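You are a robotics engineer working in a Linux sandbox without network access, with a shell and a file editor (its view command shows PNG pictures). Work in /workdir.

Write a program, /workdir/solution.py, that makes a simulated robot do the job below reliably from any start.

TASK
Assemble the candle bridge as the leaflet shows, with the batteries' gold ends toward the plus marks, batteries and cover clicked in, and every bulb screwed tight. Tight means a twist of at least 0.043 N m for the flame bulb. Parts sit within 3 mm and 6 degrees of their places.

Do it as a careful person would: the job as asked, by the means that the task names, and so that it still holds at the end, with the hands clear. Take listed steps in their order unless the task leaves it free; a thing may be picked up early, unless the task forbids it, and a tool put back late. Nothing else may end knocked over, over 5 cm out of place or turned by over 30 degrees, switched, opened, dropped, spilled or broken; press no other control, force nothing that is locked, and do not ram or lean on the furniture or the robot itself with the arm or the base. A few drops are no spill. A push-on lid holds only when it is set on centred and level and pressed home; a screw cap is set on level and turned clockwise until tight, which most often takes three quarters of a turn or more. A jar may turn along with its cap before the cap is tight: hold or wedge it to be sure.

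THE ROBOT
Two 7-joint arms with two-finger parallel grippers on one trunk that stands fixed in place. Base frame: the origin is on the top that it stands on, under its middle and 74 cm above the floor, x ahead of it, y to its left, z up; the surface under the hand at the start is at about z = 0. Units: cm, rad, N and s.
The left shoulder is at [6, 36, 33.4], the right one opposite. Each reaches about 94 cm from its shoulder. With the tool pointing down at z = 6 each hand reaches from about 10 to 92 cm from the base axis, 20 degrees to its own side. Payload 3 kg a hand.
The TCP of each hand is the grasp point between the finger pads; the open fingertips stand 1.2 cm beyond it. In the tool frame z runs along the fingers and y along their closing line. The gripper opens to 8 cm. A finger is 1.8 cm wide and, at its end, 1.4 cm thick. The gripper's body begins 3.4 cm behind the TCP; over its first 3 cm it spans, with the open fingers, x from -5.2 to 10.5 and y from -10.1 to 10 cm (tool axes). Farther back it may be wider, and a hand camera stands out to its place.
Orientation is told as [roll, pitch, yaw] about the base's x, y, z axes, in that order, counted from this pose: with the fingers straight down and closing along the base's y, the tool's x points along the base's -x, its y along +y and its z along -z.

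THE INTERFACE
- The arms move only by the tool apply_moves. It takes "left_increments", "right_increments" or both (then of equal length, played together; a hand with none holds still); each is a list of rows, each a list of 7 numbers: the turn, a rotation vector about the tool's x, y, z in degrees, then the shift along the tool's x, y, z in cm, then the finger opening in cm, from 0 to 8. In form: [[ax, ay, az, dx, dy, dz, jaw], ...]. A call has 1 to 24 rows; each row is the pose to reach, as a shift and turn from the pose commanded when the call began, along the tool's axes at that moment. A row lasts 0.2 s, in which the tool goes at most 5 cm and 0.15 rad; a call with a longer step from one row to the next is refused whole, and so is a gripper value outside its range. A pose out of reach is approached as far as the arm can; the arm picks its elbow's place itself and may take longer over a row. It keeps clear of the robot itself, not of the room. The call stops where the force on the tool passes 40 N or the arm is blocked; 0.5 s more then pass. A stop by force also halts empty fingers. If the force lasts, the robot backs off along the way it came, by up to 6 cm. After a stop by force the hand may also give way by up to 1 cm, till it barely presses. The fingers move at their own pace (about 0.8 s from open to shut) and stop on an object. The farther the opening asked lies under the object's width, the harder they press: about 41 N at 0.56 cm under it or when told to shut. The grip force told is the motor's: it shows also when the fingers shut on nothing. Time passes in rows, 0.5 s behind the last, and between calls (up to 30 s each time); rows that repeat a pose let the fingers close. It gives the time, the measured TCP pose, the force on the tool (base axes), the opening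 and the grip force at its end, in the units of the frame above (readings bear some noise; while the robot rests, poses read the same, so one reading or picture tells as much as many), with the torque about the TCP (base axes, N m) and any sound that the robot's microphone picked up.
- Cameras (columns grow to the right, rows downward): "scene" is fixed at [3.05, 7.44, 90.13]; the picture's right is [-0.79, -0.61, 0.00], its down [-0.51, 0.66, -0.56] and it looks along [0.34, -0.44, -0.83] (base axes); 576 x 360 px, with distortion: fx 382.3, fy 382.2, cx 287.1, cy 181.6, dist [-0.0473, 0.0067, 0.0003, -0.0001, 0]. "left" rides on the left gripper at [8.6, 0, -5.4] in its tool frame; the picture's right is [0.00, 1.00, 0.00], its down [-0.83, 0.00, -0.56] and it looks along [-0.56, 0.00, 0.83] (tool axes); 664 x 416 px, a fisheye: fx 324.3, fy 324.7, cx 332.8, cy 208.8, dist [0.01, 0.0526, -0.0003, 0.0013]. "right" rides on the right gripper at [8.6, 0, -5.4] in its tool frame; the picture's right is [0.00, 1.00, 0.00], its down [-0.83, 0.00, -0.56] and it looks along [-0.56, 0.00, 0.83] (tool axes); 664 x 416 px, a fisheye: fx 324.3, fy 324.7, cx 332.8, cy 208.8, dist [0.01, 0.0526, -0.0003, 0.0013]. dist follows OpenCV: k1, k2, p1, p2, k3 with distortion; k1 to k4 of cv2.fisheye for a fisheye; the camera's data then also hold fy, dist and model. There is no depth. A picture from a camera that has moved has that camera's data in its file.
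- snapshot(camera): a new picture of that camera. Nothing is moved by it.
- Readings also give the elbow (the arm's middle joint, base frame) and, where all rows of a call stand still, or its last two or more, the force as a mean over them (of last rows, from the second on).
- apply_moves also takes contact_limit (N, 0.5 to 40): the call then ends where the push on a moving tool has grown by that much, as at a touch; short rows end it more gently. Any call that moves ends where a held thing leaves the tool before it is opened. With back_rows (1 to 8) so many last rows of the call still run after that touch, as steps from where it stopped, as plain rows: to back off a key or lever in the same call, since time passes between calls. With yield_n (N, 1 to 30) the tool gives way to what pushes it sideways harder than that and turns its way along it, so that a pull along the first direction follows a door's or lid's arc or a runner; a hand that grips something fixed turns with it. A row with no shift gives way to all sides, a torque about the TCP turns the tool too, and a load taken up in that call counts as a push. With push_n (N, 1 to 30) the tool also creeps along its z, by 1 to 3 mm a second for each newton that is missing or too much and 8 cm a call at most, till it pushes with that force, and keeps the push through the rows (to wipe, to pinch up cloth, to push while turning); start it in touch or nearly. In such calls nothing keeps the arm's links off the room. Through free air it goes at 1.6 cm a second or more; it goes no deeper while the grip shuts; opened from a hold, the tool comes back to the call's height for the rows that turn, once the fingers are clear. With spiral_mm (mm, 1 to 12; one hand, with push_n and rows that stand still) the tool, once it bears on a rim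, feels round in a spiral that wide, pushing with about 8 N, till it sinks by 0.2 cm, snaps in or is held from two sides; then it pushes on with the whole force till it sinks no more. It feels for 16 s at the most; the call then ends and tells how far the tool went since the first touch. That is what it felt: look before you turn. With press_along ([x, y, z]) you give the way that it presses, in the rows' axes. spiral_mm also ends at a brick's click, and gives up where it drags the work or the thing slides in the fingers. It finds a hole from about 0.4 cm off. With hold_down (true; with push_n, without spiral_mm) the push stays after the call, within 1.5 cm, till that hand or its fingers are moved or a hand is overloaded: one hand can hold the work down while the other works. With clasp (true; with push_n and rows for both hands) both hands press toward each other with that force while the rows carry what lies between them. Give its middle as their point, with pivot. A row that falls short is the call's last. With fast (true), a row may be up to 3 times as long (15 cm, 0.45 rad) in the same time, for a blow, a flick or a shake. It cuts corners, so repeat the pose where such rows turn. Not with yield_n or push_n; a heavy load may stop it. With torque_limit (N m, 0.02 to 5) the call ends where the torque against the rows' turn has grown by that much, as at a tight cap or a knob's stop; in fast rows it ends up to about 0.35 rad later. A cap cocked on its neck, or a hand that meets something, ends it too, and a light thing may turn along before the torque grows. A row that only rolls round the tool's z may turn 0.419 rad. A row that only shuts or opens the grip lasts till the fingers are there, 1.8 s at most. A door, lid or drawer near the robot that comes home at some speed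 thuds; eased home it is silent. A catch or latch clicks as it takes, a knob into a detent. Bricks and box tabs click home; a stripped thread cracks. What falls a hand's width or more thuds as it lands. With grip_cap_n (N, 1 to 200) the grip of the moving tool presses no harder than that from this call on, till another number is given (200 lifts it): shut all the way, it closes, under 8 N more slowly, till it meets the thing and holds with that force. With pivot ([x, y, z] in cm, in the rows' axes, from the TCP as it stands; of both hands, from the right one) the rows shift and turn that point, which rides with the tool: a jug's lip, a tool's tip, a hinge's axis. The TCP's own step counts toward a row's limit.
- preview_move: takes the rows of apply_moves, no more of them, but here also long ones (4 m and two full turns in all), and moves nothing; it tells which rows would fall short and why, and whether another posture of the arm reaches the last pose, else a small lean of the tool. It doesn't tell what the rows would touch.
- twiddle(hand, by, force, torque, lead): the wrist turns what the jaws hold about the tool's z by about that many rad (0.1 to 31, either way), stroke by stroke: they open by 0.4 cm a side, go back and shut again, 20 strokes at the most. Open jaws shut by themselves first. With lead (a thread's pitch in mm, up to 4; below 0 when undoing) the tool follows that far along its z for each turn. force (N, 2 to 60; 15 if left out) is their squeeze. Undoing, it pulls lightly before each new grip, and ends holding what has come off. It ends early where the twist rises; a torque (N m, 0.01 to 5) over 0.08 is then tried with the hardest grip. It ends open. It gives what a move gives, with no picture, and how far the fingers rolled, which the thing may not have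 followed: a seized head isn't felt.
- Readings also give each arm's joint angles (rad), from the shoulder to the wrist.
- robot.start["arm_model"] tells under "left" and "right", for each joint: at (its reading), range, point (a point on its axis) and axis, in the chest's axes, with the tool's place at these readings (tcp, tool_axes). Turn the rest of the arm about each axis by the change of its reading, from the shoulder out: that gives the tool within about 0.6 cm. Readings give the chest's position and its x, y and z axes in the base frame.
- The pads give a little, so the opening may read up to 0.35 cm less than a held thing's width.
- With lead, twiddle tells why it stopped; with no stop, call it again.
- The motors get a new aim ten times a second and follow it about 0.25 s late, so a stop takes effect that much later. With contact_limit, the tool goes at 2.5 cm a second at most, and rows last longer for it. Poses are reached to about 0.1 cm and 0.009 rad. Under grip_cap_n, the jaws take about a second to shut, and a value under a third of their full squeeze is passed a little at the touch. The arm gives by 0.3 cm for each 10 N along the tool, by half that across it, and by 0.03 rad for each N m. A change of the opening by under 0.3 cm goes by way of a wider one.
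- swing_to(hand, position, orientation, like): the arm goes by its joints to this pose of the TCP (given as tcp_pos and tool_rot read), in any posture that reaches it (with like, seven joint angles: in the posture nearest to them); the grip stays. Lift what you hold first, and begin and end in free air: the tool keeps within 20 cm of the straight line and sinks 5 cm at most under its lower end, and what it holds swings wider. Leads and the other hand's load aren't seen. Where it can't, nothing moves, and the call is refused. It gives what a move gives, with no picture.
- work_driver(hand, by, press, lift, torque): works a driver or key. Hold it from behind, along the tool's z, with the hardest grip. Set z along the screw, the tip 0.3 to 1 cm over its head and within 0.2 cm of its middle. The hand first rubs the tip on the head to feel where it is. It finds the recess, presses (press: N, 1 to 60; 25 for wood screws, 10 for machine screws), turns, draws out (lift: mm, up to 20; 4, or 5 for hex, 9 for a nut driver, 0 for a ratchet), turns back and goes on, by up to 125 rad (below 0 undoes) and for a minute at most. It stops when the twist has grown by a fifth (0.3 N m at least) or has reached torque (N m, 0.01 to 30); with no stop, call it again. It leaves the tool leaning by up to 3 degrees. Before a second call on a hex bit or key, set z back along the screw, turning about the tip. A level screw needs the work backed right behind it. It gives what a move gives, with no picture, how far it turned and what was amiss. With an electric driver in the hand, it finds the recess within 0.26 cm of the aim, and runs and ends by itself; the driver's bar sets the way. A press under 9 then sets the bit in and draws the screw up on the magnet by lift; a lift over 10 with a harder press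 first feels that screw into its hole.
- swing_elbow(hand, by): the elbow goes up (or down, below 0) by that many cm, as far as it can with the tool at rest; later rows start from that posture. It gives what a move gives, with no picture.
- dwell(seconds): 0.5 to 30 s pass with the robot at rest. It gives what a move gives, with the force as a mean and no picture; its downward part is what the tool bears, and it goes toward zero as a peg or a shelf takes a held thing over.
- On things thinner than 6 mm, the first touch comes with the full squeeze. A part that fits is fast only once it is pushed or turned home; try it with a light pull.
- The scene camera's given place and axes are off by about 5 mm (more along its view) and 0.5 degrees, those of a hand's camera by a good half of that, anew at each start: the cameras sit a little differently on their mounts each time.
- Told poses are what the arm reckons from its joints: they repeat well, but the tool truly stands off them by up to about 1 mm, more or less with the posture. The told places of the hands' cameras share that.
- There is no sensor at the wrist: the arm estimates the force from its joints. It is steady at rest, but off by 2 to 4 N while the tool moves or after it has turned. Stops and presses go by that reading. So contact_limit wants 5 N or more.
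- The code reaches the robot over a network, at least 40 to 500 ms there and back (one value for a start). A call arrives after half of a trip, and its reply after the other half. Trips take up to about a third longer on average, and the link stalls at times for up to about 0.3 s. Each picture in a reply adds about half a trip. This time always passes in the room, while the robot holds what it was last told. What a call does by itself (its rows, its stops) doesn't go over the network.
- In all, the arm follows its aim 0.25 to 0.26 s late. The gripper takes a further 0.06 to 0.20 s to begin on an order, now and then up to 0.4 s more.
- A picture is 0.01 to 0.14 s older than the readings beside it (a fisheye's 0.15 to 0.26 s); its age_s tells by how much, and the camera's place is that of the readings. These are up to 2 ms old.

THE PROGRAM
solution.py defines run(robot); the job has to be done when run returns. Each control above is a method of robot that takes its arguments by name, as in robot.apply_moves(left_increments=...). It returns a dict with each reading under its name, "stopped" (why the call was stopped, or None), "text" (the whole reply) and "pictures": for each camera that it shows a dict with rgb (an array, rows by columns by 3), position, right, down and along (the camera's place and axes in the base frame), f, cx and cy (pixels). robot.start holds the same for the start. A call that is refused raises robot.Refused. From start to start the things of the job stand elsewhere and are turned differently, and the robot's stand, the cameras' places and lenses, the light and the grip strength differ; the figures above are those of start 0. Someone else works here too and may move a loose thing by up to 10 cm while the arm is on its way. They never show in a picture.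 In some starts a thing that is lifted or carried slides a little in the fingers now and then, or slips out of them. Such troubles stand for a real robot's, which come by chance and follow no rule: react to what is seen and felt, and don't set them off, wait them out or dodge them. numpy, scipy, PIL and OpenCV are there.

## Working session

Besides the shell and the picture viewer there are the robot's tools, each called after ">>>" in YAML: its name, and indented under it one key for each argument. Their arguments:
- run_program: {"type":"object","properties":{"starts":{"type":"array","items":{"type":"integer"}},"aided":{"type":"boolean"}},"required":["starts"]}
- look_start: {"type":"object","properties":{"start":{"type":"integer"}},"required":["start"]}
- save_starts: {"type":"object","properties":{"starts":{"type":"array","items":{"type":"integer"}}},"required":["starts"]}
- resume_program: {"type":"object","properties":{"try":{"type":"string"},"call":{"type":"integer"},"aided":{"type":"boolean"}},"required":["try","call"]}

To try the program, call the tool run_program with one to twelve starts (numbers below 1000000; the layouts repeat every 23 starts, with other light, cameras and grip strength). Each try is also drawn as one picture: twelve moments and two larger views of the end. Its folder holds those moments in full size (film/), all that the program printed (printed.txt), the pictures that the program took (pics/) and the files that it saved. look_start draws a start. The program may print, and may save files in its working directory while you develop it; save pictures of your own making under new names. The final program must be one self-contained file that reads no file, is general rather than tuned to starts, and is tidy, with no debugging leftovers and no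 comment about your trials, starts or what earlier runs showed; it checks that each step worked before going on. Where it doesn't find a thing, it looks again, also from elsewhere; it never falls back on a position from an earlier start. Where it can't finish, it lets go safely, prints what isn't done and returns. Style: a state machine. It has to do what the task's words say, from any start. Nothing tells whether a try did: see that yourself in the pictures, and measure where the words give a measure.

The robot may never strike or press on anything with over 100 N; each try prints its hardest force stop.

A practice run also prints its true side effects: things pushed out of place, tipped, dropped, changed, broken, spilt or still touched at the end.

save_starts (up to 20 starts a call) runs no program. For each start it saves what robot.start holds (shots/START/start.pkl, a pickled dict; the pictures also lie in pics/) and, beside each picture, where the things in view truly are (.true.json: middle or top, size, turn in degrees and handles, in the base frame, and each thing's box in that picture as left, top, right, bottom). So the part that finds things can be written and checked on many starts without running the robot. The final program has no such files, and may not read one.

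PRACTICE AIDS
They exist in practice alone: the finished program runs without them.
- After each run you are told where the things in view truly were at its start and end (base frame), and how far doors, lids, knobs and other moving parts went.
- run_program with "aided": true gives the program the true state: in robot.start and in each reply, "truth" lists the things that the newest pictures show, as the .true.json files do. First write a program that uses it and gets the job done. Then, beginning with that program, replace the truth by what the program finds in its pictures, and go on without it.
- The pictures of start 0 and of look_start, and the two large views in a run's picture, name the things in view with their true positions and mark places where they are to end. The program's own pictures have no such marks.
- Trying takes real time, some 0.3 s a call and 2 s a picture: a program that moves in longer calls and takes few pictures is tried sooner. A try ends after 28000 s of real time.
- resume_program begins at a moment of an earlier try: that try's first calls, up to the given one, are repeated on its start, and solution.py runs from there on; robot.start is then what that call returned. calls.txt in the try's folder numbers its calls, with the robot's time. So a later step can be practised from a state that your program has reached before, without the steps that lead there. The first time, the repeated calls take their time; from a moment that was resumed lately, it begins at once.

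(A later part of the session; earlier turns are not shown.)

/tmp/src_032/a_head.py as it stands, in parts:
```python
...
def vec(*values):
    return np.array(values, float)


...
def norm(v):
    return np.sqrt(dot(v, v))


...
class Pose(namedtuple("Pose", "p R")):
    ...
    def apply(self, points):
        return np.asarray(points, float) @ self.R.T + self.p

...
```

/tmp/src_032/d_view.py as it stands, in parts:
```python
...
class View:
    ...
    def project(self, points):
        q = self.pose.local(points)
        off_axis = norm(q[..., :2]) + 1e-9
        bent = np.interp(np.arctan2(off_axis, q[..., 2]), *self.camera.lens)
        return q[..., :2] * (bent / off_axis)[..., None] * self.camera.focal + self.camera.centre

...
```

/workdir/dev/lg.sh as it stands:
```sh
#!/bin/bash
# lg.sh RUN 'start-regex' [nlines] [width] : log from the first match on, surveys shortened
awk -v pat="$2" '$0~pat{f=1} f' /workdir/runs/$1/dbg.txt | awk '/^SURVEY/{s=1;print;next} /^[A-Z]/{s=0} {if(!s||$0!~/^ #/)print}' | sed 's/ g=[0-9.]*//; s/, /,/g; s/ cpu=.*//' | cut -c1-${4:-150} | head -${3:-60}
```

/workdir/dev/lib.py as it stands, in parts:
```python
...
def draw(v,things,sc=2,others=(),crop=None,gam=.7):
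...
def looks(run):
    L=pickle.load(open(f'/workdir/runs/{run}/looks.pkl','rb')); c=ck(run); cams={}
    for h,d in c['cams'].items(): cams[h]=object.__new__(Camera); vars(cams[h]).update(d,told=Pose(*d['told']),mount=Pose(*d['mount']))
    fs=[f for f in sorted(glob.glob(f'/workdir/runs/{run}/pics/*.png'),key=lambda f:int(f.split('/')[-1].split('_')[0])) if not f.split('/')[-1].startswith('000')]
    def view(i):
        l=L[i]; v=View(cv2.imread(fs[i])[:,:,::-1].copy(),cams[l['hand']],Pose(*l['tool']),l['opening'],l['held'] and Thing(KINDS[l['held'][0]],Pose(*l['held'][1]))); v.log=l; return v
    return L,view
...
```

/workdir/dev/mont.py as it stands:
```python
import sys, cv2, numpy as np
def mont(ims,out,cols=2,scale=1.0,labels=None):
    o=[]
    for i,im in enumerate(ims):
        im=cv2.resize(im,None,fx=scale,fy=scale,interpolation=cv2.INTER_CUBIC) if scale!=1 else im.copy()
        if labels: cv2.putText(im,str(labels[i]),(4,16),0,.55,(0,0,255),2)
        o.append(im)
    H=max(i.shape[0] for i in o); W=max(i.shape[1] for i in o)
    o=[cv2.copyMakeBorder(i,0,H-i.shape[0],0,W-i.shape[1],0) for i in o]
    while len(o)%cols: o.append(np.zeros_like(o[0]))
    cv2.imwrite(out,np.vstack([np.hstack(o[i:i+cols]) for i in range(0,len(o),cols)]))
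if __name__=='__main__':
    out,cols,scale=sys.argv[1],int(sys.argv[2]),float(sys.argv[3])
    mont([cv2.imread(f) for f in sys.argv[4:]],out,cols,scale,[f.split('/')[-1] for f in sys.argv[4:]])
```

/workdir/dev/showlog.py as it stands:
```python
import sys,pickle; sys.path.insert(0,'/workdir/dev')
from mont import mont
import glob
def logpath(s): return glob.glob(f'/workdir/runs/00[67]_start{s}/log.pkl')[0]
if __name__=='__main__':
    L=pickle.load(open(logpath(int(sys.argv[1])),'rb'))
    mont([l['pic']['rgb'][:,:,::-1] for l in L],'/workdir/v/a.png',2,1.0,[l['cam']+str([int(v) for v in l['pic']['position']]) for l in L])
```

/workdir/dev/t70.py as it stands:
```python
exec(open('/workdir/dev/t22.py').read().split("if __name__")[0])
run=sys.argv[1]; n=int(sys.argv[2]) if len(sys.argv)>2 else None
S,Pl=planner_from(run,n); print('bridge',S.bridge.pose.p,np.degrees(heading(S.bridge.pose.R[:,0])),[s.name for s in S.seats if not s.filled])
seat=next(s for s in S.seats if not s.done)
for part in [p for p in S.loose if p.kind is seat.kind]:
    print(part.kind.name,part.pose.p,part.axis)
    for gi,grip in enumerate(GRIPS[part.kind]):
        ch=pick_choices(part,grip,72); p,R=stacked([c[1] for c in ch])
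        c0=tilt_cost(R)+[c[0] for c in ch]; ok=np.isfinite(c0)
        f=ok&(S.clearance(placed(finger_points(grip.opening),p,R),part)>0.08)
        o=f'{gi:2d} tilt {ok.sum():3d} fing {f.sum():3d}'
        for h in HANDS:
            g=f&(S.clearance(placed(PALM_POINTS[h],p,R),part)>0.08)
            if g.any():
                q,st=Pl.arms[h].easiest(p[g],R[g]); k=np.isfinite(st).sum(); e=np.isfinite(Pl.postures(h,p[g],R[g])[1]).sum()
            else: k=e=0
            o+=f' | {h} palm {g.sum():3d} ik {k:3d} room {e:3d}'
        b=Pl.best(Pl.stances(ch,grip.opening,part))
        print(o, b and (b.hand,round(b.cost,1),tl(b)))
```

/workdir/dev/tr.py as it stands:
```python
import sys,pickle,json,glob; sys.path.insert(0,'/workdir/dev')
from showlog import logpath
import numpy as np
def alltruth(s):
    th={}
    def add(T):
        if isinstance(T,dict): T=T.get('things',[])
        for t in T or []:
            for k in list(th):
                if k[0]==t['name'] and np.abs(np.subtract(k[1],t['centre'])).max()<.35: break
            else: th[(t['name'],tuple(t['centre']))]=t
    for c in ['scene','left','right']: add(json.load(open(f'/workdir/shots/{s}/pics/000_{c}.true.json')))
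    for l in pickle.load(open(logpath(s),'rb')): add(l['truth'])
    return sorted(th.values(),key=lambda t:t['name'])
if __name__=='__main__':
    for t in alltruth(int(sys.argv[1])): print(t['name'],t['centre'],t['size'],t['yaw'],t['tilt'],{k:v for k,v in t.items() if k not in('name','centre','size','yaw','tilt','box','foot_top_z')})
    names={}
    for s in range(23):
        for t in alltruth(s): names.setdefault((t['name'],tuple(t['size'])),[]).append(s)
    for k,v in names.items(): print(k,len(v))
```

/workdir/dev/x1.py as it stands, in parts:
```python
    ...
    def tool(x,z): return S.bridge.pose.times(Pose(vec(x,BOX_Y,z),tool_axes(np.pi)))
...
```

```bash
cd /workdir; cat dev/dbg.py; cat dev/lib.py
```

```text
# ==== dev hook ====
import pickle,time,traceback,resource
class D: n=0; truth=[]; f=open('dbg.txt','w',buffering=1); looks=[]; state=''; job=None; pics=0; t0=time.process_time()
def say(*a): print(*a,file=D.f)
def r2(v,n=2): return np.round(np.asarray(v,float),n).tolist()
_call=Link.call
def call(s,control,**a):
    D.n+=1
    try: r=_call(s,control,**a)
    except Trouble as e: D.n-=1; say(f' {control} REFUSED',str(e)[20:70],r2(a.get('position',0),1),r2(a.get('like',0))); raise
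    h=a.get('hand') or a.get('camera') or ('left' if 'left_increments' in a else 'right' if 'right_increments' in a else D.job.hand.name)
    if control=='snapshot': D.truth=r.get('truth') or []; D.pics+=1; say(f' #{D.n} snap {len(D.looks)}',[l for l in r['text'].split('\n') if 'heard' in l] or '')
    else:
        ex=[l[:110] for l in r['text'].split('\n') if not l.startswith(('left_','right_','chest','clock','left joints','right joints','stops so','stopped in','strokes'))]
        if control!='dwell' or ex: say(f" #{D.n} {control[:5]}{'*'*('contact_limit' in a)} {h[0]} t={r['clock']:.0f} p={r[h+'_tcp_pos']} r={r2(r[h+'_tool_rot'])} F={r[h+'_contact_force']} o={r[h+'_opening']} g={r[h+'_gripper_force']}",r2(r[h+'_joint angles'],1) if control=='swing_to' else '',ex or '')
    return r
Link.call=call
_look=Hand.look
def look(s):
    v=_look(s); J=D.job
    D.looks.append(dict(n=D.n,state=D.state,hand=s.name,tool=tuple(v.tool),opening=v.opening,truth=D.truth,mount=tuple(s.camera.mount),held=s.held and (s.held.kind.name,tuple(s.held.pose)),seat=J.seat and J.scene.seats.index(J.seat),world=world_of(J)))
    return v
Hand.look=look
def world_of(J):
    S=J.scene
    return S and dict(bridge=tuple(S.bridge.pose),mat=tuple(S.mat.pose),leaflet=tuple(S.leaflet.pose),loose=[(p.kind.name,tuple(p.pose),p.set_aside) for p in S.loose],seats=[(x.filled,x.fast,x.done) for x in S.seats])
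TN={'battery':'battery','cover':'battery cover','drip ring':'drip ring','sleeve':'candle sleeve','bulb':'flame bulb','bridge':'candle bridge'}
def err(kind,pose):
    p=pose.raised(7.4).p if kind is BRIDGE else pose.p
    T=[t for t in D.truth if t['name']==TN[kind.name]]
    if not T: return ''
    t=min(T,key=lambda t:norm(vec(*t['centre'])-p)); return f"err={r2(p-t['centre'])} tilt={t['tilt']}"+(f" yaw={np.degrees(heading(pose.R[:,0])):.1f}/{t['yaw']}" if kind is BRIDGE else '')
_shows=Job.shows
def shows(s,views,thing,*but):
    e=evidence(thing,views,s.scene.things(thing,*but)) or 0
    say(f'   {thing.kind.name} ev={e:.2f} ag={_agree(thing,views,s.scene.things(thing,*but)):.2f} p={r2(thing.pose.p)} ax={r2(thing.axis)}',err(thing.kind,thing.pose),('off='+str(r2(thing.pose.p-s.scene.part_at(but[0]).pose.p))) if but else ''); return _shows(s,views,thing,*but)
Job.shows=shows
_agree=agreement
def agreement(thing,views,others):
    a=_agree(thing,views,others)
    if thing.kind is BRIDGE: say(f'   bridge agree={a:.2f} p={r2(thing.pose.p)}',err(thing.kind,thing.pose))
    return a
_held=Job.locate_held
def held(s,view):
    _held(s,view); g=s.transfer.grip.pose.inverse(); v=View(view.rgb,view.camera,Pose(np.zeros(3),np.eye(3)),view.opening)
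    say(f'   held d={r2(s.held.pose.p-g.p)} rot={r2(to_rotvec(s.held.pose.R@g.R.T))} ev={evidence(s.held,[v],[]) or 0:.2f} ag={_agree(s.held,[v],[]):.2f}',err(s.held.kind,view.tool.times(s.held.pose)))
Job.locate_held=held
_step=Job.step
def step(s,state):
    D.job=s; D.state=state.name; say(f"{state.name} {s.seat.name if s.seat else ''} cpu={time.process_time()-D.t0:.0f}/{resource.getrusage(0).ru_maxrss>>10}")
    if state.name=='CHOOSE':
        S=s.scene; pickle.dump(dict(world=world_of(s),cams={h:(vars(x.camera)|dict(told=tuple(x.camera.told),mount=tuple(x.camera.mount))) for h,x in s.hands.items()},cov=S.clutter.covered,start={k:v for k,v in s.link.robot.start.items() if k!='pictures'},jaw={h:x.jaw for h,x in s.hands.items()},hand=s.hand.name,middle=s.middle,shifts=s.bridge_drags),open(f'ck{D.n}.pkl','wb'))
    try: r=_step(s,state)
    except Trouble as e: say('  TROUBLE',e); raise
    except Exception: say(traceback.format_exc()); raise
    finally: pickle.dump(D.looks,open('looks.pkl','wb'))
    if state.name=='CHOOSE' and r.name=='LOOK' and s.transfer:
        t=s.transfer; say(f"   {t.pick.hand} cost={t.cost:.1f} {t.part.kind.name} at {r2(t.part.pose.p,1)} grip={[g is t.grip for g in GRIPS[t.part.kind]].index(True)} {'seat' if t.seat else 'ASIDE'}")
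    if state.name=='CHOOSE' and D.stop and s.seat and s.scene.seats.index(s.seat)>=D.stop: return State.FINISH
    return r
Job.step=step
D.stop=0
D.resume=None; D.exp=None
def restored(robot,run,n):
    c=pickle.load(open(f'/workdir/runs/{run}/ck{n}.pkl','rb')); D.n=n
    class R:
        Refused=robot.Refused
        def __getattr__(s,k): return getattr(robot,k)
    r=R(); r.start={**c['start'],**{k:v for k,v in robot.dwell(seconds=0.5).items() if k!='pictures'},'pictures':{h:None for h in HANDS}}; D.n+=1
    init=Camera.__init__; Camera.__init__=lambda *a:None; J=Job(r); Camera.__init__=init
    for h,d in c['cams'].items(): vars(J.hands[h].camera).update(d,told=Pose(*d['told']),mount=Pose(*d['mount'])); J.hands[h].jaw=c['jaw'][h]
    K={k.name:k for k in (COVER,BATTERY,SLEEVE,RING,BULB)}; w=c['world']
    S=Scene(Thing(BRIDGE,Pose(*w['bridge'])),Thing(MAT,Pose(*w['mat'])),Thing(LEAFLET,Pose(*w['leaflet']))); S.stale=False
    for k,p,a in w['loose']: S.loose.append(Thing(K[k],Pose(*p))); S.loose[-1].set_aside=a
    for x,f in zip(S.seats,w['seats']): x.filled,x.fast,x.done=f
    S.clutter.covered=cov=c['cov']
    for k in cov: S.clutter.gaps[k]=CELL*(ndimage.distance_transform_edt(~cov[k])-ndimage.distance_transform_edt(cov[k]))
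    J.scene=S; J.planner=Planner(S,{h:x.arm for h,x in J.hands.items()}); J.hand=J.hands[c['hand']]; J.middle=c['middle']; J.bridge_drags=c.get('shifts',0); J.surveys=1; D.job=J
    return J
def run(robot):
    if not D.resume: return Job(robot).run()
    J=restored(robot,*D.resume)
    if D.exp:
        try: D.exp(J)
        except Exception: say(traceback.format_exc()); raise
        finally: pickle.dump(D.looks,open('looks.pkl','wb'))
    else:
        sv=Job.survey
        def once(s): Job.survey=sv; return State.CHOOSE
        Job.survey=once; J.run()
import sys,glob,pickle,time,json; sys.path.insert(0,'/workdir/dev')
for f in sorted(glob.glob('/workdir/src/*.py'),key=lambda f:f.split('/')[-1].replace('_','0')): exec(compile(open(f).read(),f,'exec'))
from mont import mont
from showlog import logpath
from tr import alltruth
np.set_printoptions(precision=3,suppress=True,linewidth=170)
def toolpose(r,h): return Pose(vec(*r[h+'_tcp_pos']),Rotation.from_euler('xyz',r[h+'_tool_rot']).as_matrix()@TOOL_DOWN)
def views(path,cams=None,tint=True):
    L=pickle.load(open(path,'rb')); cams={} if cams is None else cams; V=[]
    for l in L:
        h=l['cam']; t=toolpose(l['reply'],h)
        if h not in cams: cams[h]=Camera(l['pic'],t)
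        v=View(l['pic']['rgb'],cams[h],t,l['reply'][h+'_opening']); v.hand=h; v.tag=l.get('tag',''); V.append(v)
        if tint: cams[h].tints.append(table_tint(v.rgb))
    return V,cams
def draw(v,things,sc=2,others=(),crop=None,gam=.7):
    im=cv2.resize((255*(v.rgb[:,:,::-1]/255.)**gam).astype(np.uint8),None,fx=sc,fy=sc,interpolation=cv2.INTER_CUBIC)
    for t in things:
        f=t if isinstance(t,Trace) else trace(v,t,[o for o in others if o is not t],3)
        if not f: continue
        pl,st=f.match(np.zeros(len(f.points)),1.)
        for p,e,s in zip(f.pixels,pl,st): cv2.circle(im,tuple(np.round(((p+.5)*sc-.5)*8).astype(int).tolist()),8,(0,255,0) if abs(e)<.6 and s>.15 else (0,0,255),-1,cv2.LINE_AA,3)
    if crop: im=im[crop[1]*sc:crop[3]*sc,crop[0]*sc:crop[2]*sc]
    return im
def survey(s):
    V,cams=views(logpath(s)); m,b=pickle.load(open(f'/workdir/dev/cal{s}.pkl','rb'))
    for h in cams: cams[h].mount=Pose(*m[h])
    return V,cams,Thing(BRIDGE,Pose(*b))
def zoom(v,things,centre,r=40,size=360,others=()):
    c=np.clip(v.project(centre),r,(664-r,416-r)).astype(int); sc=max(2,round(size/2/r))
    return cv2.resize(draw(v,things,sc,others,crop=(c[0]-r,c[1]-r,c[0]+r,c[1]+r)),(size,size),interpolation=cv2.INTER_AREA)
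KINDS={k.name:k for k in (COVER,BATTERY,SLEEVE,RING,BULB)}
def world(s):
    m,l,P,cov=pickle.load(open(f'/workdir/dev/world{s}.pkl','rb'))
    return Thing(MAT,Pose(*m)),Thing(LEAFLET,Pose(*l)),[Thing(KINDS[k],Pose(*p)) for k,p in P],cov
def ck(run,n=None):
    fs=sorted(glob.glob(f'/workdir/runs/{run}/ck*.pkl'),key=lambda f:int(f.split('ck')[-1][:-4]))
    return pickle.load(open(fs[-1] if n is None else [f for f in fs if int(f.split('ck')[-1][:-4])<=n][-1],'rb'))
def scene_from(w,cov=None):
    S=Scene(Thing(BRIDGE,Pose(*w['bridge'])),Thing(MAT,Pose(*w['mat'])),Thing(LEAFLET,Pose(*w['leaflet']))); S.stale=False
    for k,p,a in w['loose']: S.loose.append(Thing(KINDS[k],Pose(*p))); S.loose[-1].set_aside=a
    for x,f in zip(S.seats,w['seats']): x.filled,x.fast,x.done=f
    if cov:
        S.clutter.covered=cov
        for c in cov: S.clutter.gaps[c]=CELL*(ndimage.distance_transform_edt(~cov[c])-ndimage.distance_transform_edt(cov[c]))
    return S
def looks(run):
    L=pickle.load(open(f'/workdir/runs/{run}/looks.pkl','rb')); c=ck(run); cams={}
    for h,d in c['cams'].items(): cams[h]=object.__new__(Camera); vars(cams[h]).update(d,told=Pose(*d['told']),mount=Pose(*d['mount']))
    fs=[f for f in sorted(glob.glob(f'/workdir/runs/{run}/pics/*.png'),key=lambda f:int(f.split('/')[-1].split('_')[0])) if not f.split('/')[-1].startswith('000')]
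    def view(i):
        l=L[i]; v=View(cv2.imread(fs[i])[:,:,::-1].copy(),cams[l['hand']],Pose(*l['tool']),l['opening'],l['held'] and Thing(KINDS[l['held'][0]],Pose(*l['held'][1]))); v.log=l; return v
    return L,view
def planner_from(run,n=None):
    c=ck(run,n); d=c['start']; S=scene_from(c['world'],c['cov']); ch=Pose(np.array(d['chest position']),np.array(d['chest axes']).T)
    return S,Planner(S,{h:Arm(d['arm_model'][h],ch) for h in HANDS})
```

```bash
cd /workdir; export OMP_NUM_THREADS=1 OPENBLAS_NUM_THREADS=1; dev/lg.sh 037_start194 'TROUBLE the fingers closed' 5; grep -n "TROUBLE the fingers closed" runs/037_start194/dbg.txt; N=$(grep -n "TROUBLE the fingers closed" runs/037_start194/dbg.txt | head -1| cut -d: -f1); sed -n "$((N-22)),$((N+22))p" runs/037_start194/dbg.txt | cut -c1-170; time python3 dev/t70.py 037_start194
```

```text
  TROUBLE the fingers closed to 0.0 cm at the drip ring
RECOVER drip ring at -12 cm
 #213 apply r t=415 p=[21.33,27.79,1.46] r=[0.0,-0.01,2.62] F=[0.4,-0.4,0.0] o=3.0  
 #214 apply r t=416 p=[21.37,27.73,9.47] r=[0.0,-0.01,2.62] F=[0.1,1.5,-1.2] o=3.0  
CHOOSE drip ring at -12 cm
257:  TROUBLE the fingers closed to 0.0 cm at the drip ring
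 #196 apply r t=381 p=[29.74, -9.92, 10.99] r=[-0.0, 0.0, 0.0] F=[1.6, 1.2, -2.9] o=0.0 g=13.7  
 #197 apply* r t=384 p=[29.69, -9.91, 8.0] r=[0.0, 0.0, 0.0] F=[-0.8, 0.1, 3.0] o=0.0 g=14.0  
 #198 apply* r t=387 p=[29.8, -9.97, 5.54] r=[-0.0, 0.0, 0.0] F=[-3.4, -3.0, 12.4] o=0.0 g=13.8  ['heard: snap']
 #199 apply r t=389 p=[29.77, -9.97, 7.64] r=[-0.0, 0.0, 0.0] F=[-0.6, -1.1, -1.5] o=0.0 g=13.8  
 #200 apply r t=390 p=[29.66, -9.97, 12.62] r=[-0.0, -0.0, 0.0] F=[-0.3, -1.5, -1.4] o=5.99 g=0.0  
CHECK cover at +0 cm cpu=42/307
 #202 snap 39 
   bridge agree=0.71 p=[33.37, -9.93, 0.01] err=[-0.03, -0.13, 0.01] tilt=0 yaw=-89.8/-90.0
   cover ev=0.62 ag=0.88 p=[29.78, -9.93, 2.7] ax=[0.01, 0.0, 1.0]  off=[0.01, 0.01, -0.07]
CHOOSE cover at +0 cm cpu=42/307
   right cost=0.1 drip ring at [21.2, 27.8, 0.6] grip=0 seat
LOOK drip ring at -12 cm cpu=42/307
 #203 swing r t=396 p=[21.12, 27.78, 14.36] r=[0.0, 0.0, 2.62] F=[0.5, -1.4, -0.8] o=5.99 g=0.0 [1.2, 0.6, 0.1, 1.8, -0.1, 0.8, -1.2] 
 #205 snap 40 
   drip ring ev=0.65 ag=0.74 p=[21.37, 27.76, 0.55] ax=[-0.0, 0.0, 1.0] err=[-0.03, -0.04, -0.05] tilt=0 
 #206 apply* r t=401 p=[21.33, 27.76, 8.42] r=[0.0, 0.0, 2.62] F=[-0.7, 1.1, -1.4] o=4.79 g=0.1  
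 #208 snap 41 
   drip ring ev=0.61 ag=0.76 p=[21.33, 27.78, 0.55] ax=[-0.0, 0.0, 1.0] err=[-0.07, -0.02, -0.05] tilt=0 
 #209 apply* r t=405 p=[21.38, 27.84, 5.37] r=[0.0, 0.0, 2.62] F=[0.2, -1.6, 0.6] o=4.79 g=0.1  
PICK drip ring at -12 cm cpu=42/307
 #210 apply* r t=408 p=[21.36, 27.77, 1.4] r=[0.0, -0.01, 2.62] F=[1.0, 0.6, -0.4] o=4.79 g=0.0  
 #211 apply r t=411 p=[21.33, 27.79, 1.46] r=[0.0, -0.01, 2.62] F=[0.4, -0.1, 0.0] o=0.0 g=0.0  
  TROUBLE the fingers closed to 0.0 cm at the drip ring
RECOVER drip ring at -12 cm cpu=42/307
 #213 apply r t=415 p=[21.33, 27.79, 1.46] r=[0.0, -0.01, 2.62] F=[0.4, -0.4, 0.0] o=3.0 g=0.0  
 #214 apply r t=416 p=[21.37, 27.73, 9.47] r=[0.0, -0.01, 2.62] F=[0.1, 1.5, -1.2] o=3.0 g=0.0  
CHOOSE drip ring at -12 cm cpu=42/307
   right cost=0.1 drip ring at [21.3, 27.8, 0.6] grip=0 seat
LOOK drip ring at -12 cm cpu=43/307
 #215 swing r t=418 p=[21.46, 27.66, 19.63] r=[-0.0, -0.01, 2.62] F=[-1.1, 2.0, -0.9] o=3.0 g=0.1 [1.2, 0.5, 0.2, 1.8, -0.1, 0.9, -1.2] 
 #216 swing r t=420 p=[21.3, 27.83, 14.32] r=[0.0, 0.0, 2.36] F=[1.8, 2.5, -0.7] o=3.0 g=0.0 [1.2, 0.6, 0.2, 1.8, -0.1, 0.8, -0.9] 
 #218 snap 42 
   drip ring ev=0.00 ag=0.09 p=[21.43, 27.88, 0.55] ax=[0.0, -0.0, 1.0] err=[8.23, 1.18, -0.05] tilt=0 
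CHOOSE drip ring at -12 cm cpu=43/307
   left cost=0.5 drip ring at [58.2, 27.9, 0.6] grip=0 seat
LOOK drip ring at -12 cm cpu=44/307
 #219 swing r t=424 p=[21.33, 27.78, 18.2] r=[0.0, 0.0, 2.36] F=[1.4, 2.8, -1.5] o=3.0 g=0.1 [1.2, 0.5, 0.2, 1.8, -0.1, 0.9, -1.0] 
 #220 swing r t=426 p=[55.18, 4.39, 33.06] r=[-0.11, 0.04, 1.42] F=[0.8, 2.7, -0.4] o=3.0 g=0.0 [1.0, 0.3, -0.3, 1.8, -0.0, 1.1, -0.7] 
 #221 swing r t=428 p=[64.02, -34.31, 46.04] r=[0.0, -0.08, 0.48] F=[-1.4, 2.7, -0.7] o=3.0 g=0.1 [0.6, 0.0, -0.6, 1.7, 0.0, 1.3, -0.5] 
 #222 swing r t=431 p=[52.83, -67.5, 45.5] r=[0.06, -0.04, -0.36] F=[1.8, 1.1, -0.8] o=3.0 g=0.1 [0.7, -0.0, -1.3, 1.8, 0.0, 1.4, -0.2] 
 #223 swing r t=434 p=[25.32, -87.91, 40.91] r=[0.09, 0.1, -1.19] F=[2.8, 1.8, 1.3] o=3.0 g=0.1 [0.7, -0.1, -1.9, 1.8, -0.0, 1.4, 0.0] 
 #224 swing l t=437 p=[55.54, 54.71, 37.81] r=[-0.09, 0.12, 0.73] F=[-1.8, -0.2, 0.0] o=8.0 g=0.2 [1.1, -0.2, -1.4, 2.0, -0.1, 1.3, 0.5] 
 #225 swing l t=439 p=[49.06, 12.89, 44.86] r=[-0.14, -0.07, 0.3] F=[-0.1, -0.8, 0.2] o=8.0 g=0.0 [1.3, -0.4, -0.7, 2.1, -0.3, 1.2, 1.0] 
 #226 swing l t=442 p=[58.17, 27.89, 14.36] r=[0.0, 0.0, 2.1] F=[-3.0, -0.9, 0.9] o=8.0 g=0.1 [1.0, 0.3, -0.8, 2.3, 0.4, 0.6, 2.0] 
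 #228 snap 43 
bridge [33.308 -9.949  0.111] -89.94473182271263 ['drip ring at +0 cm', 'sleeve at -12 cm', 'sleeve at +12 cm', 'sleeve at -6 cm', 'sleeve at +6 cm', 'sleeve at +0 cm', 'bulb at -12 cm', 'bulb at +12 cm', 'bulb at -6 cm', 'bulb at +6 cm', 'bulb at +0 cm']
drip ring [13.072 26.727  0.55 ] [-0.  0.  1.]
 0 tilt  72 fing   8 | left palm   0 ik   0 room   0 | right palm   0 ik   0 room   0 None
 1 tilt  72 fing   0 | left palm   0 ik   0 room   0 | right palm   0 ik   0 room   0 None
 2 tilt  72 fing   0 | left palm   0 ik   0 room   0 | right palm   0 ik   0 room   0 None
 3 tilt  72 fing   0 | left palm   0 ik   0 room   0 | right palm   0 ik   0 room   0 None
 4 tilt  72 fing   0 | left palm   0 ik   0 room   0 | right palm   0 ik   0 room   0 None
 5 tilt  72 fing   0 | left palm   0 ik   0 room   0 | right palm   0 ik   0 room   0 None
 6 tilt  72 fing   0 | left palm   0 ik   0 room   0 | right palm   0 ik   0 room   0 None
 7 tilt  72 fing  10 | left palm   0 ik   0 room   0 | right palm   0 ik   0 room   0 None
 8 tilt  72 fing  10 | left palm   0 ik   0 room   0 | right palm   0 ik   0 room   0 None
 9 tilt  72 fing   2 | left palm   0 ik   0 room   0 | right palm   0 ik   0 room   0 None
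10 tilt  72 fing   2 | left palm   0 ik   0 room   0 | right palm   0 ik   0 room   0 None
11 tilt  72 fing   3 | left palm   0 ik   0 room   0 | right palm   0 ik   0 room   0 None
12 tilt  72 fing   2 | left palm   0 ik   0 room   0 | right palm   0 ik   0 room   0 None
13 tilt  72 fing   1 | left palm   0 ik   0 room   0 | right palm   0 ik   0 room   0 None
14 tilt  72 fing   1 | left palm   0 ik   0 room   0 | right palm   0 ik   0 room   0 None
15 tilt  72 fing   1 | left palm   0 ik   0 room   0 | right palm   0 ik   0 room   0 None
16 tilt  72 fing   1 | left palm   0 ik   0 room   0 | right palm   0 ik   0 room   0 None
17 tilt  72 fing   2 | left palm   0 ik   0 room   0 | right palm   0 ik   0 room   0 None
18 tilt  72 fing   2 | left palm   0 ik   0 room   0 | right palm   0 ik   0 room   0 None
19 tilt  72 fing   2 | left palm   0 ik   0 room   0 | right palm   0 ik   0 room   0 None
20 tilt  72 fing   2 | left palm   0 ik   0 room   0 | right palm   0 ik   0 room   0 None
real	0m3.191s
user	0m2.585s
sys	0m0.521s
```

```bash
cd /workdir; ls runs/037_start194/film* | head -20; ls runs/037_start194 | grep -v "^ck"
```

```text
runs/037_start194/film.png

runs/037_start194/film:
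00_0s.png
01_35s.png
02_63s.png
03_112s.png
04_164s.png
05_232s.png
06_292s.png
07_413s.png
08_569s.png
09_742s.png
10_824s.png
11_928s.png
calls.txt
dbg.txt
film
film.png
looks.pkl
pics
printed.txt
solution.py
```

```bash
cd /workdir; ls runs/037_start194/pics | sed -n 38,50p; ls runs/037_start194/pics | tail -22
```

```text
096_right.png
100_right.json
100_right.png
107_right.json
107_right.png
117_right.json
117_right.png
121_right.json
121_right.png
128_right.json
128_right.png
139_right.json
139_right.png
499_left.json
499_left.png
502_left.json
502_left.png
505_left.json
505_left.png
509_left.json
509_left.png
512_left.json
512_left.png
519_right.json
519_right.png
522_right.json
522_right.png
525_right.json
525_right.png
528_right.json
528_right.png
531_right.json
531_right.png
534_right.json
534_right.png
```

View /workdir/runs/037_start194/film.png

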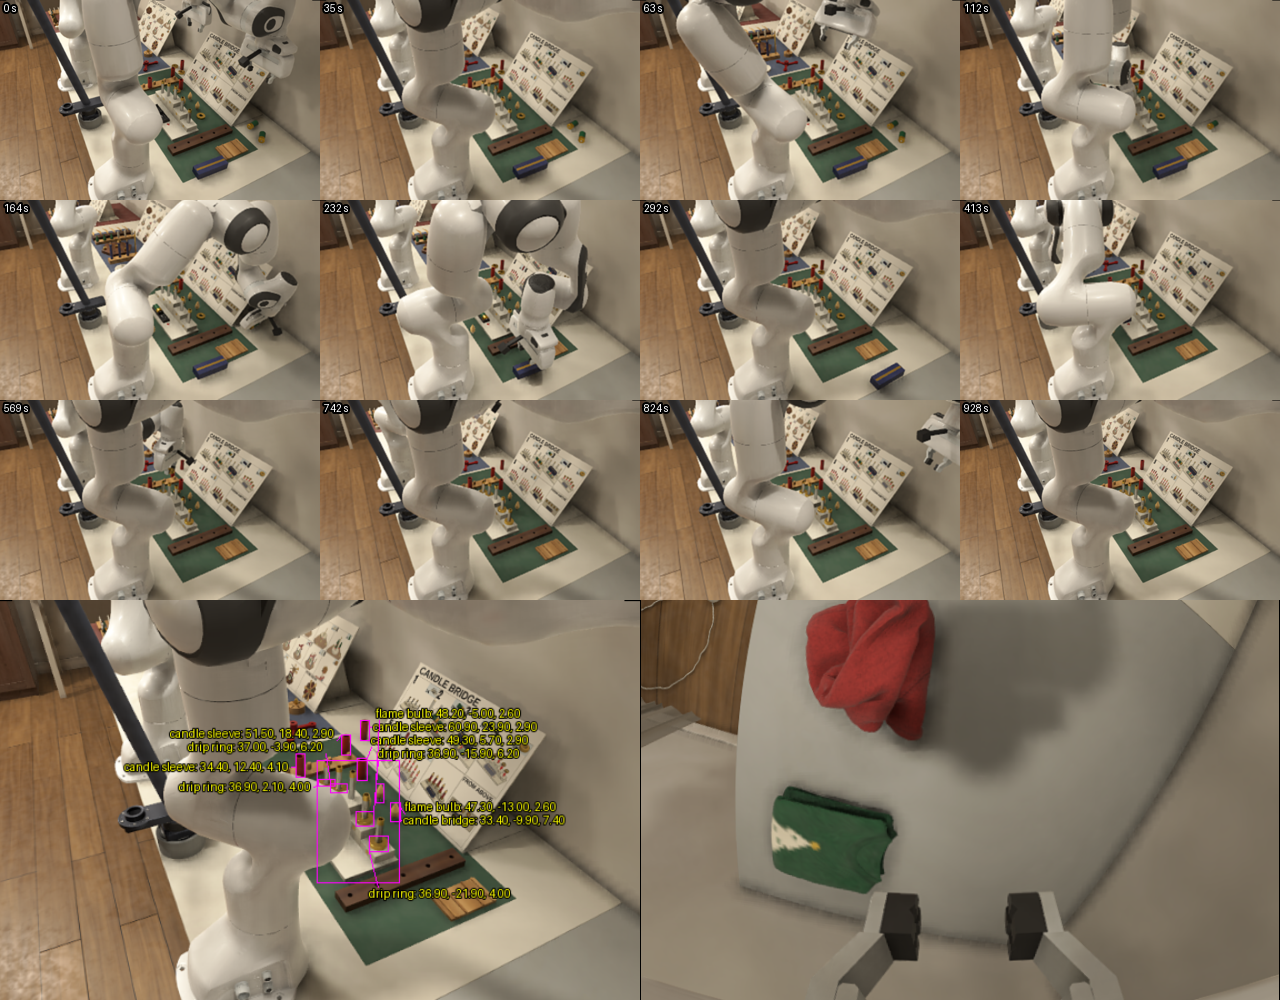

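```bash
cd /workdir; export OMP_NUM_THREADS=1 OPENBLAS_NUM_THREADS=1; cat > dev/t77.py <<'E'
exec(open('/workdir/dev/lib.py').read())
L,view=looks('037_start194'); P=vec(13.1,26.7,0.5); ims=[]
for i,l in enumerate(L):
    if i<42: continue
    v=view(i); px=v.project(P); d=v.tool.apply(vec(8.6,0,-5.4))
    if 20<px[0]<644 and 20<px[1]<396: print(i,l['hand'],px,d,norm(d-P)); ims.append((norm(d-P),i))
ims.sort(); out=[cv2.resize(draw(view(i),[],2),(996,624)) for _,i in ims[:2]]
cv2.imwrite('v/a.png',np.vstack(out))
E
python3 dev/t77.py | head -20
```

```text
42 right [421.374 216.597] [27.474 21.753 19.794] 24.563563902548733
43 left [624.091 318.738] [62.472 20.42  19.807] 53.38321674719839
46 left [389.859 367.1  ] [41.141 -5.436 22.959] 48.202079373637375
48 left [392.493 373.234] [41.277 -5.359 21.577] 47.60217461461259
58 left [365.427 376.118] [ 41.145 -11.266  25.447] 53.38796892807554
62 left [366.607 385.656] [ 41.305 -11.224  24.06 ] 52.80924220477648
71 left [384.475  56.625] [26.74   3.844 51.221] 57.28074226708029
72 left [294.213 134.698] [26.104 27.72  51.204] 52.35503949312965
76 right [601.339 255.375] [ 26.256 -26.687  51.224] 74.80791351785145
80 right [599.328 231.749] [ 31.614 -23.188  51.251] 73.53408430465596
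83 left [347.457  46.351] [32.153  7.497 51.166] 57.434814696170086
84 left [284.063 102.992] [31.207 30.51  51.214] 53.984224921209865
86 left [306.743 105.719] [28.952 20.94  51.224] 53.4547590370533
87 right [611.764  67.635] [48.861 -8.916 47.68 ] 69.08958659059246
91 right [626.483 169.114] [ 28.306 -33.036  51.214] 79.82172436845974
92 right [539.015 262.5  ] [29.268 -9.143 51.278] 64.22283061606375
95 right [614.846  39.678] [ 27.406 -43.231  51.204] 87.5551724077247
96 right [583.185 274.89 ] [ 27.845 -21.894  51.234] 71.78233478120437
99 left [354.454  69.415] [28.173  9.071 51.268] 55.81579542326967
100 left [281.706 126.698] [27.246 32.156 51.2  ] 52.91836002844661
```

View /workdir/v/a.png

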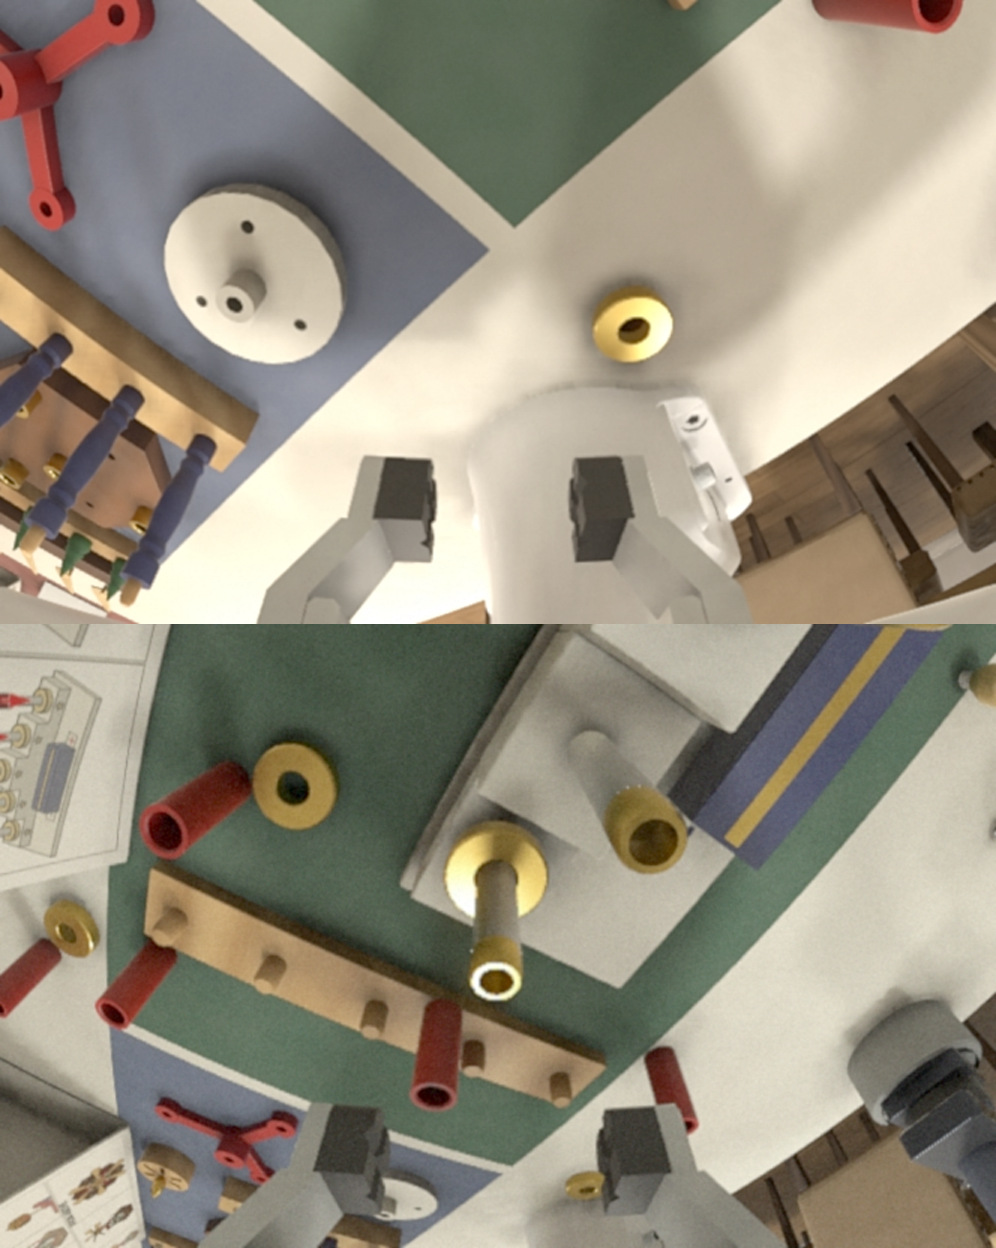

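```bash
cd /workdir; cat dev/t73.py; cat dev/t74.py; cat dev/t75.py; cat dev/t71.py
```

```text
exec(open("/workdir/dev/t72.py").read().split("\nif __name__")[0])
def why(S,pts):
    z=pts[:,2]; d={'table':np.where(z<.1,-1,z+.8).min(),'clut':S.clutter.distance(pts,0).min()}
    for t in (*S.things(part),*S.keep_out): d[t.kind.name[:6]]=min(d.get(t.kind.name[:6],9),t.distance(pts).min())
    d['base']=min((norm(pts[:, :2] - base) - np.interp(z, (15, 19, 40, 50), (10.5, 8.8, 8.8, 0))).min() for base in BASES.values())
    return min(d,key=d.get)
from collections import Counter
for run,n,idx,i,pose,g in pickle.load(open(f'/tmp/stuck0.pkl','rb'))+pickle.load(open(f'/tmp/stuck1.pkl','rb')):
    if g: continue
    S,Pl=planner_from(run,n); part=S.loose[i]; part.pose=Pose(*pose)
    if S.keep_out[1].distance(part.pose.p[None])[0]<0 or not isinstance(clutch(Pl,part),str): continue
    op=min(2*part.kind.radius+.8,8); point=part.pose.p*(1,1,0)+(part.foot+.2)*UP
    tools=[grip_at(point,tool_axes(yaw,lean),(-0.9*np.sign(lean),1.2),0).pose for yaw in YAWS for lean in LEANS[:11]]
    tools=[t.shifted((part.pose.p-t.apply((0,0,.6)))*(1,1,0)) for t in tools]; C=Counter()
    for t in tools:
        f=t.apply(finger_points(op))
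        if S.clearance(f[None],part)[0]<.08: C['f:'+why(S,f)]+=1; continue
        if S.clearance(f[None])[0]<.08: C['f:self']+=1; continue
        for h in HANDS:
            f=t.apply(PALM_POINTS[h])
            if S.clearance(f[None])[0]<.08: C['p:'+why(S,f)]+=.5; continue
            q,st=Pl.arms[h].easiest(*stacked([t]))
            if st[0]==np.inf: C['ik'+h[0]]+=1; continue
            C[('room' if Pl.postures(h,*stacked([t]))[1][0]==np.inf else 'OK')+h[0]]+=1
    print(run[-3:],part.kind.name[-6:],part.pose.p[:2].round(),'br',S.bridge.pose.local(part.pose.p)[:2].round(),' '.join(f'{k}={v:.0f}' for k,v in C.most_common()),flush=True)
exec(open("/workdir/dev/t71.py").read().split("\nif __name__")[0])
from collections import Counter
C=Counter()
for run,n,idx,i,pose,g in pickle.load(open(f'/tmp/stuck{sys.argv[1]}.pkl','rb')):
    S,Pl=planner_from(run,n); part=S.loose[i]; part.pose=Pose(*pose); o=f'{run[-3:]} {part.kind.name[-6:]} {part.pose.p[:2].round()} {"swivel" if g else ""} '
    if S.keep_out[1].distance(part.pose.p[None])[0]<0: continue
    if graspable(Pl,part): C['grip']+=1; continue
    t0=time.time()
    for k in range(3):
        r=Pl.part_drag(part)
        if not r: C['stuck']+=1; break
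        by=r.stance.after.p-r.stance.pose.p; part.pose=part.pose.shifted(by); o+=f'{r.stance.hand[0]}{tl(r.stance)}:{norm(by):.0f} o{r.opening:.1f} '
        if graspable(Pl,part): o+='OK'; C['drag']+=1; break
    if g or 'OK' in o or k: print(o,' %.0fs'%(time.time()-t0),flush=True)
print(C)
exec(open("/workdir/dev/t71.py").read().split("\nif __name__")[0])
S,Pl=planner_from('032_start177'); r=Pl.next_drag(S.seats[12]); print(r.stance.hand,tl(r.stance),r.stance.cost,r.stance.after.p-r.stance.pose.p,r.opening)
r.thing.pose=r.thing.pose.shifted(r.stance.after.p-r.stance.pose.p); t=Pl.next_transfer(S.seats[12]); print(t and show(t), t and t.seat)
# random fallen parts: which have no grip
exec(open('/workdir/dev/t22.py').read().split("if __name__")[0])
def ck_for(run,idx):
    fs=sorted(glob.glob(f'/workdir/runs/{run}/ck*.pkl'),key=lambda f:int(f.split('ck')[-1][:-4]))
    for f in fs:
        c=pickle.load(open(f,'rb'))
        if sum(x[2] for x in c['world']['seats'])>=idx: return int(f.split('ck')[-1][:-4])
def graspable(Pl,part): return any(Pl.best(Pl.stances(pick_choices(part,g,72),g.opening,part)) for g in GRIPS[part.kind])
def case(run,idx,rng):
    n=ck_for(run,idx); S,Pl=planner_from(run,n); seat=S.seats[idx]
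    parts=[p for p in S.loose if p.kind is seat.kind]
    if not parts: return None
    part=parts[rng.integers(len(parts))]; a=part.pose.p; b=S.part_at(seat).pose.p
    for _ in range(200):
        f=rng.choice([0,rng.uniform(),1]); c=a+f*(b-a)+rng.normal(size=3)*7; R=turn(UP,rng.uniform(0,6.28))@(np.eye(3) if seat.kind in (RING,COVER) else LYING)
        c[2]=-(seat.kind.corners@R[2]).min(); part.pose=Pose(c,R)
        pts=part.pose.apply(part.kind.hull); S.keep_out,ko=S.keep_out[:1],S.keep_out
        ok=S.on_workplace(c[None])[0] and S.distance(pts,part).min()>0 and min(norm(pts[:,:2]-B).min() for B in BASES.values())>9; S.keep_out=ko
        if ok and (S.leaflet.distance(pts).min()>0) and S.mat.pose.local(pts)[:,0].max()<36.6: return S,Pl,part,n
if __name__=='__main__':
    runs=sorted(r.split('/')[-1] for r in glob.glob('/workdir/runs/03[12]*'))[int(sys.argv[1])::2]; out=[]
    for run in runs:
        rng=np.random.default_rng(int(run[-3:])); line_=run
        for idx in (0,1,2,3,5,7,8,9,10,11,12,13,14,15,16,17):
            if ck_for(run,idx) is None: continue
            c=case(run,idx,rng)
            if not c: continue
            S,Pl,part,n=c; g=graspable(Pl,part); out.append((run,n,idx,S.loose.index(part),tuple(part.pose),g))
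            if not g: line_+=f' {part.kind.name[-4:]}{part.pose.p[:2].round().astype(int).tolist()}b{S.bridge.distance(part.pose.p[None],9)[0]:.0f}'
        print(line_,flush=True)
    pickle.dump(out,open(f'/tmp/stuck{sys.argv[1]}.pkl','wb')); print(len(out),sum(not o[-1] for o in out))
```

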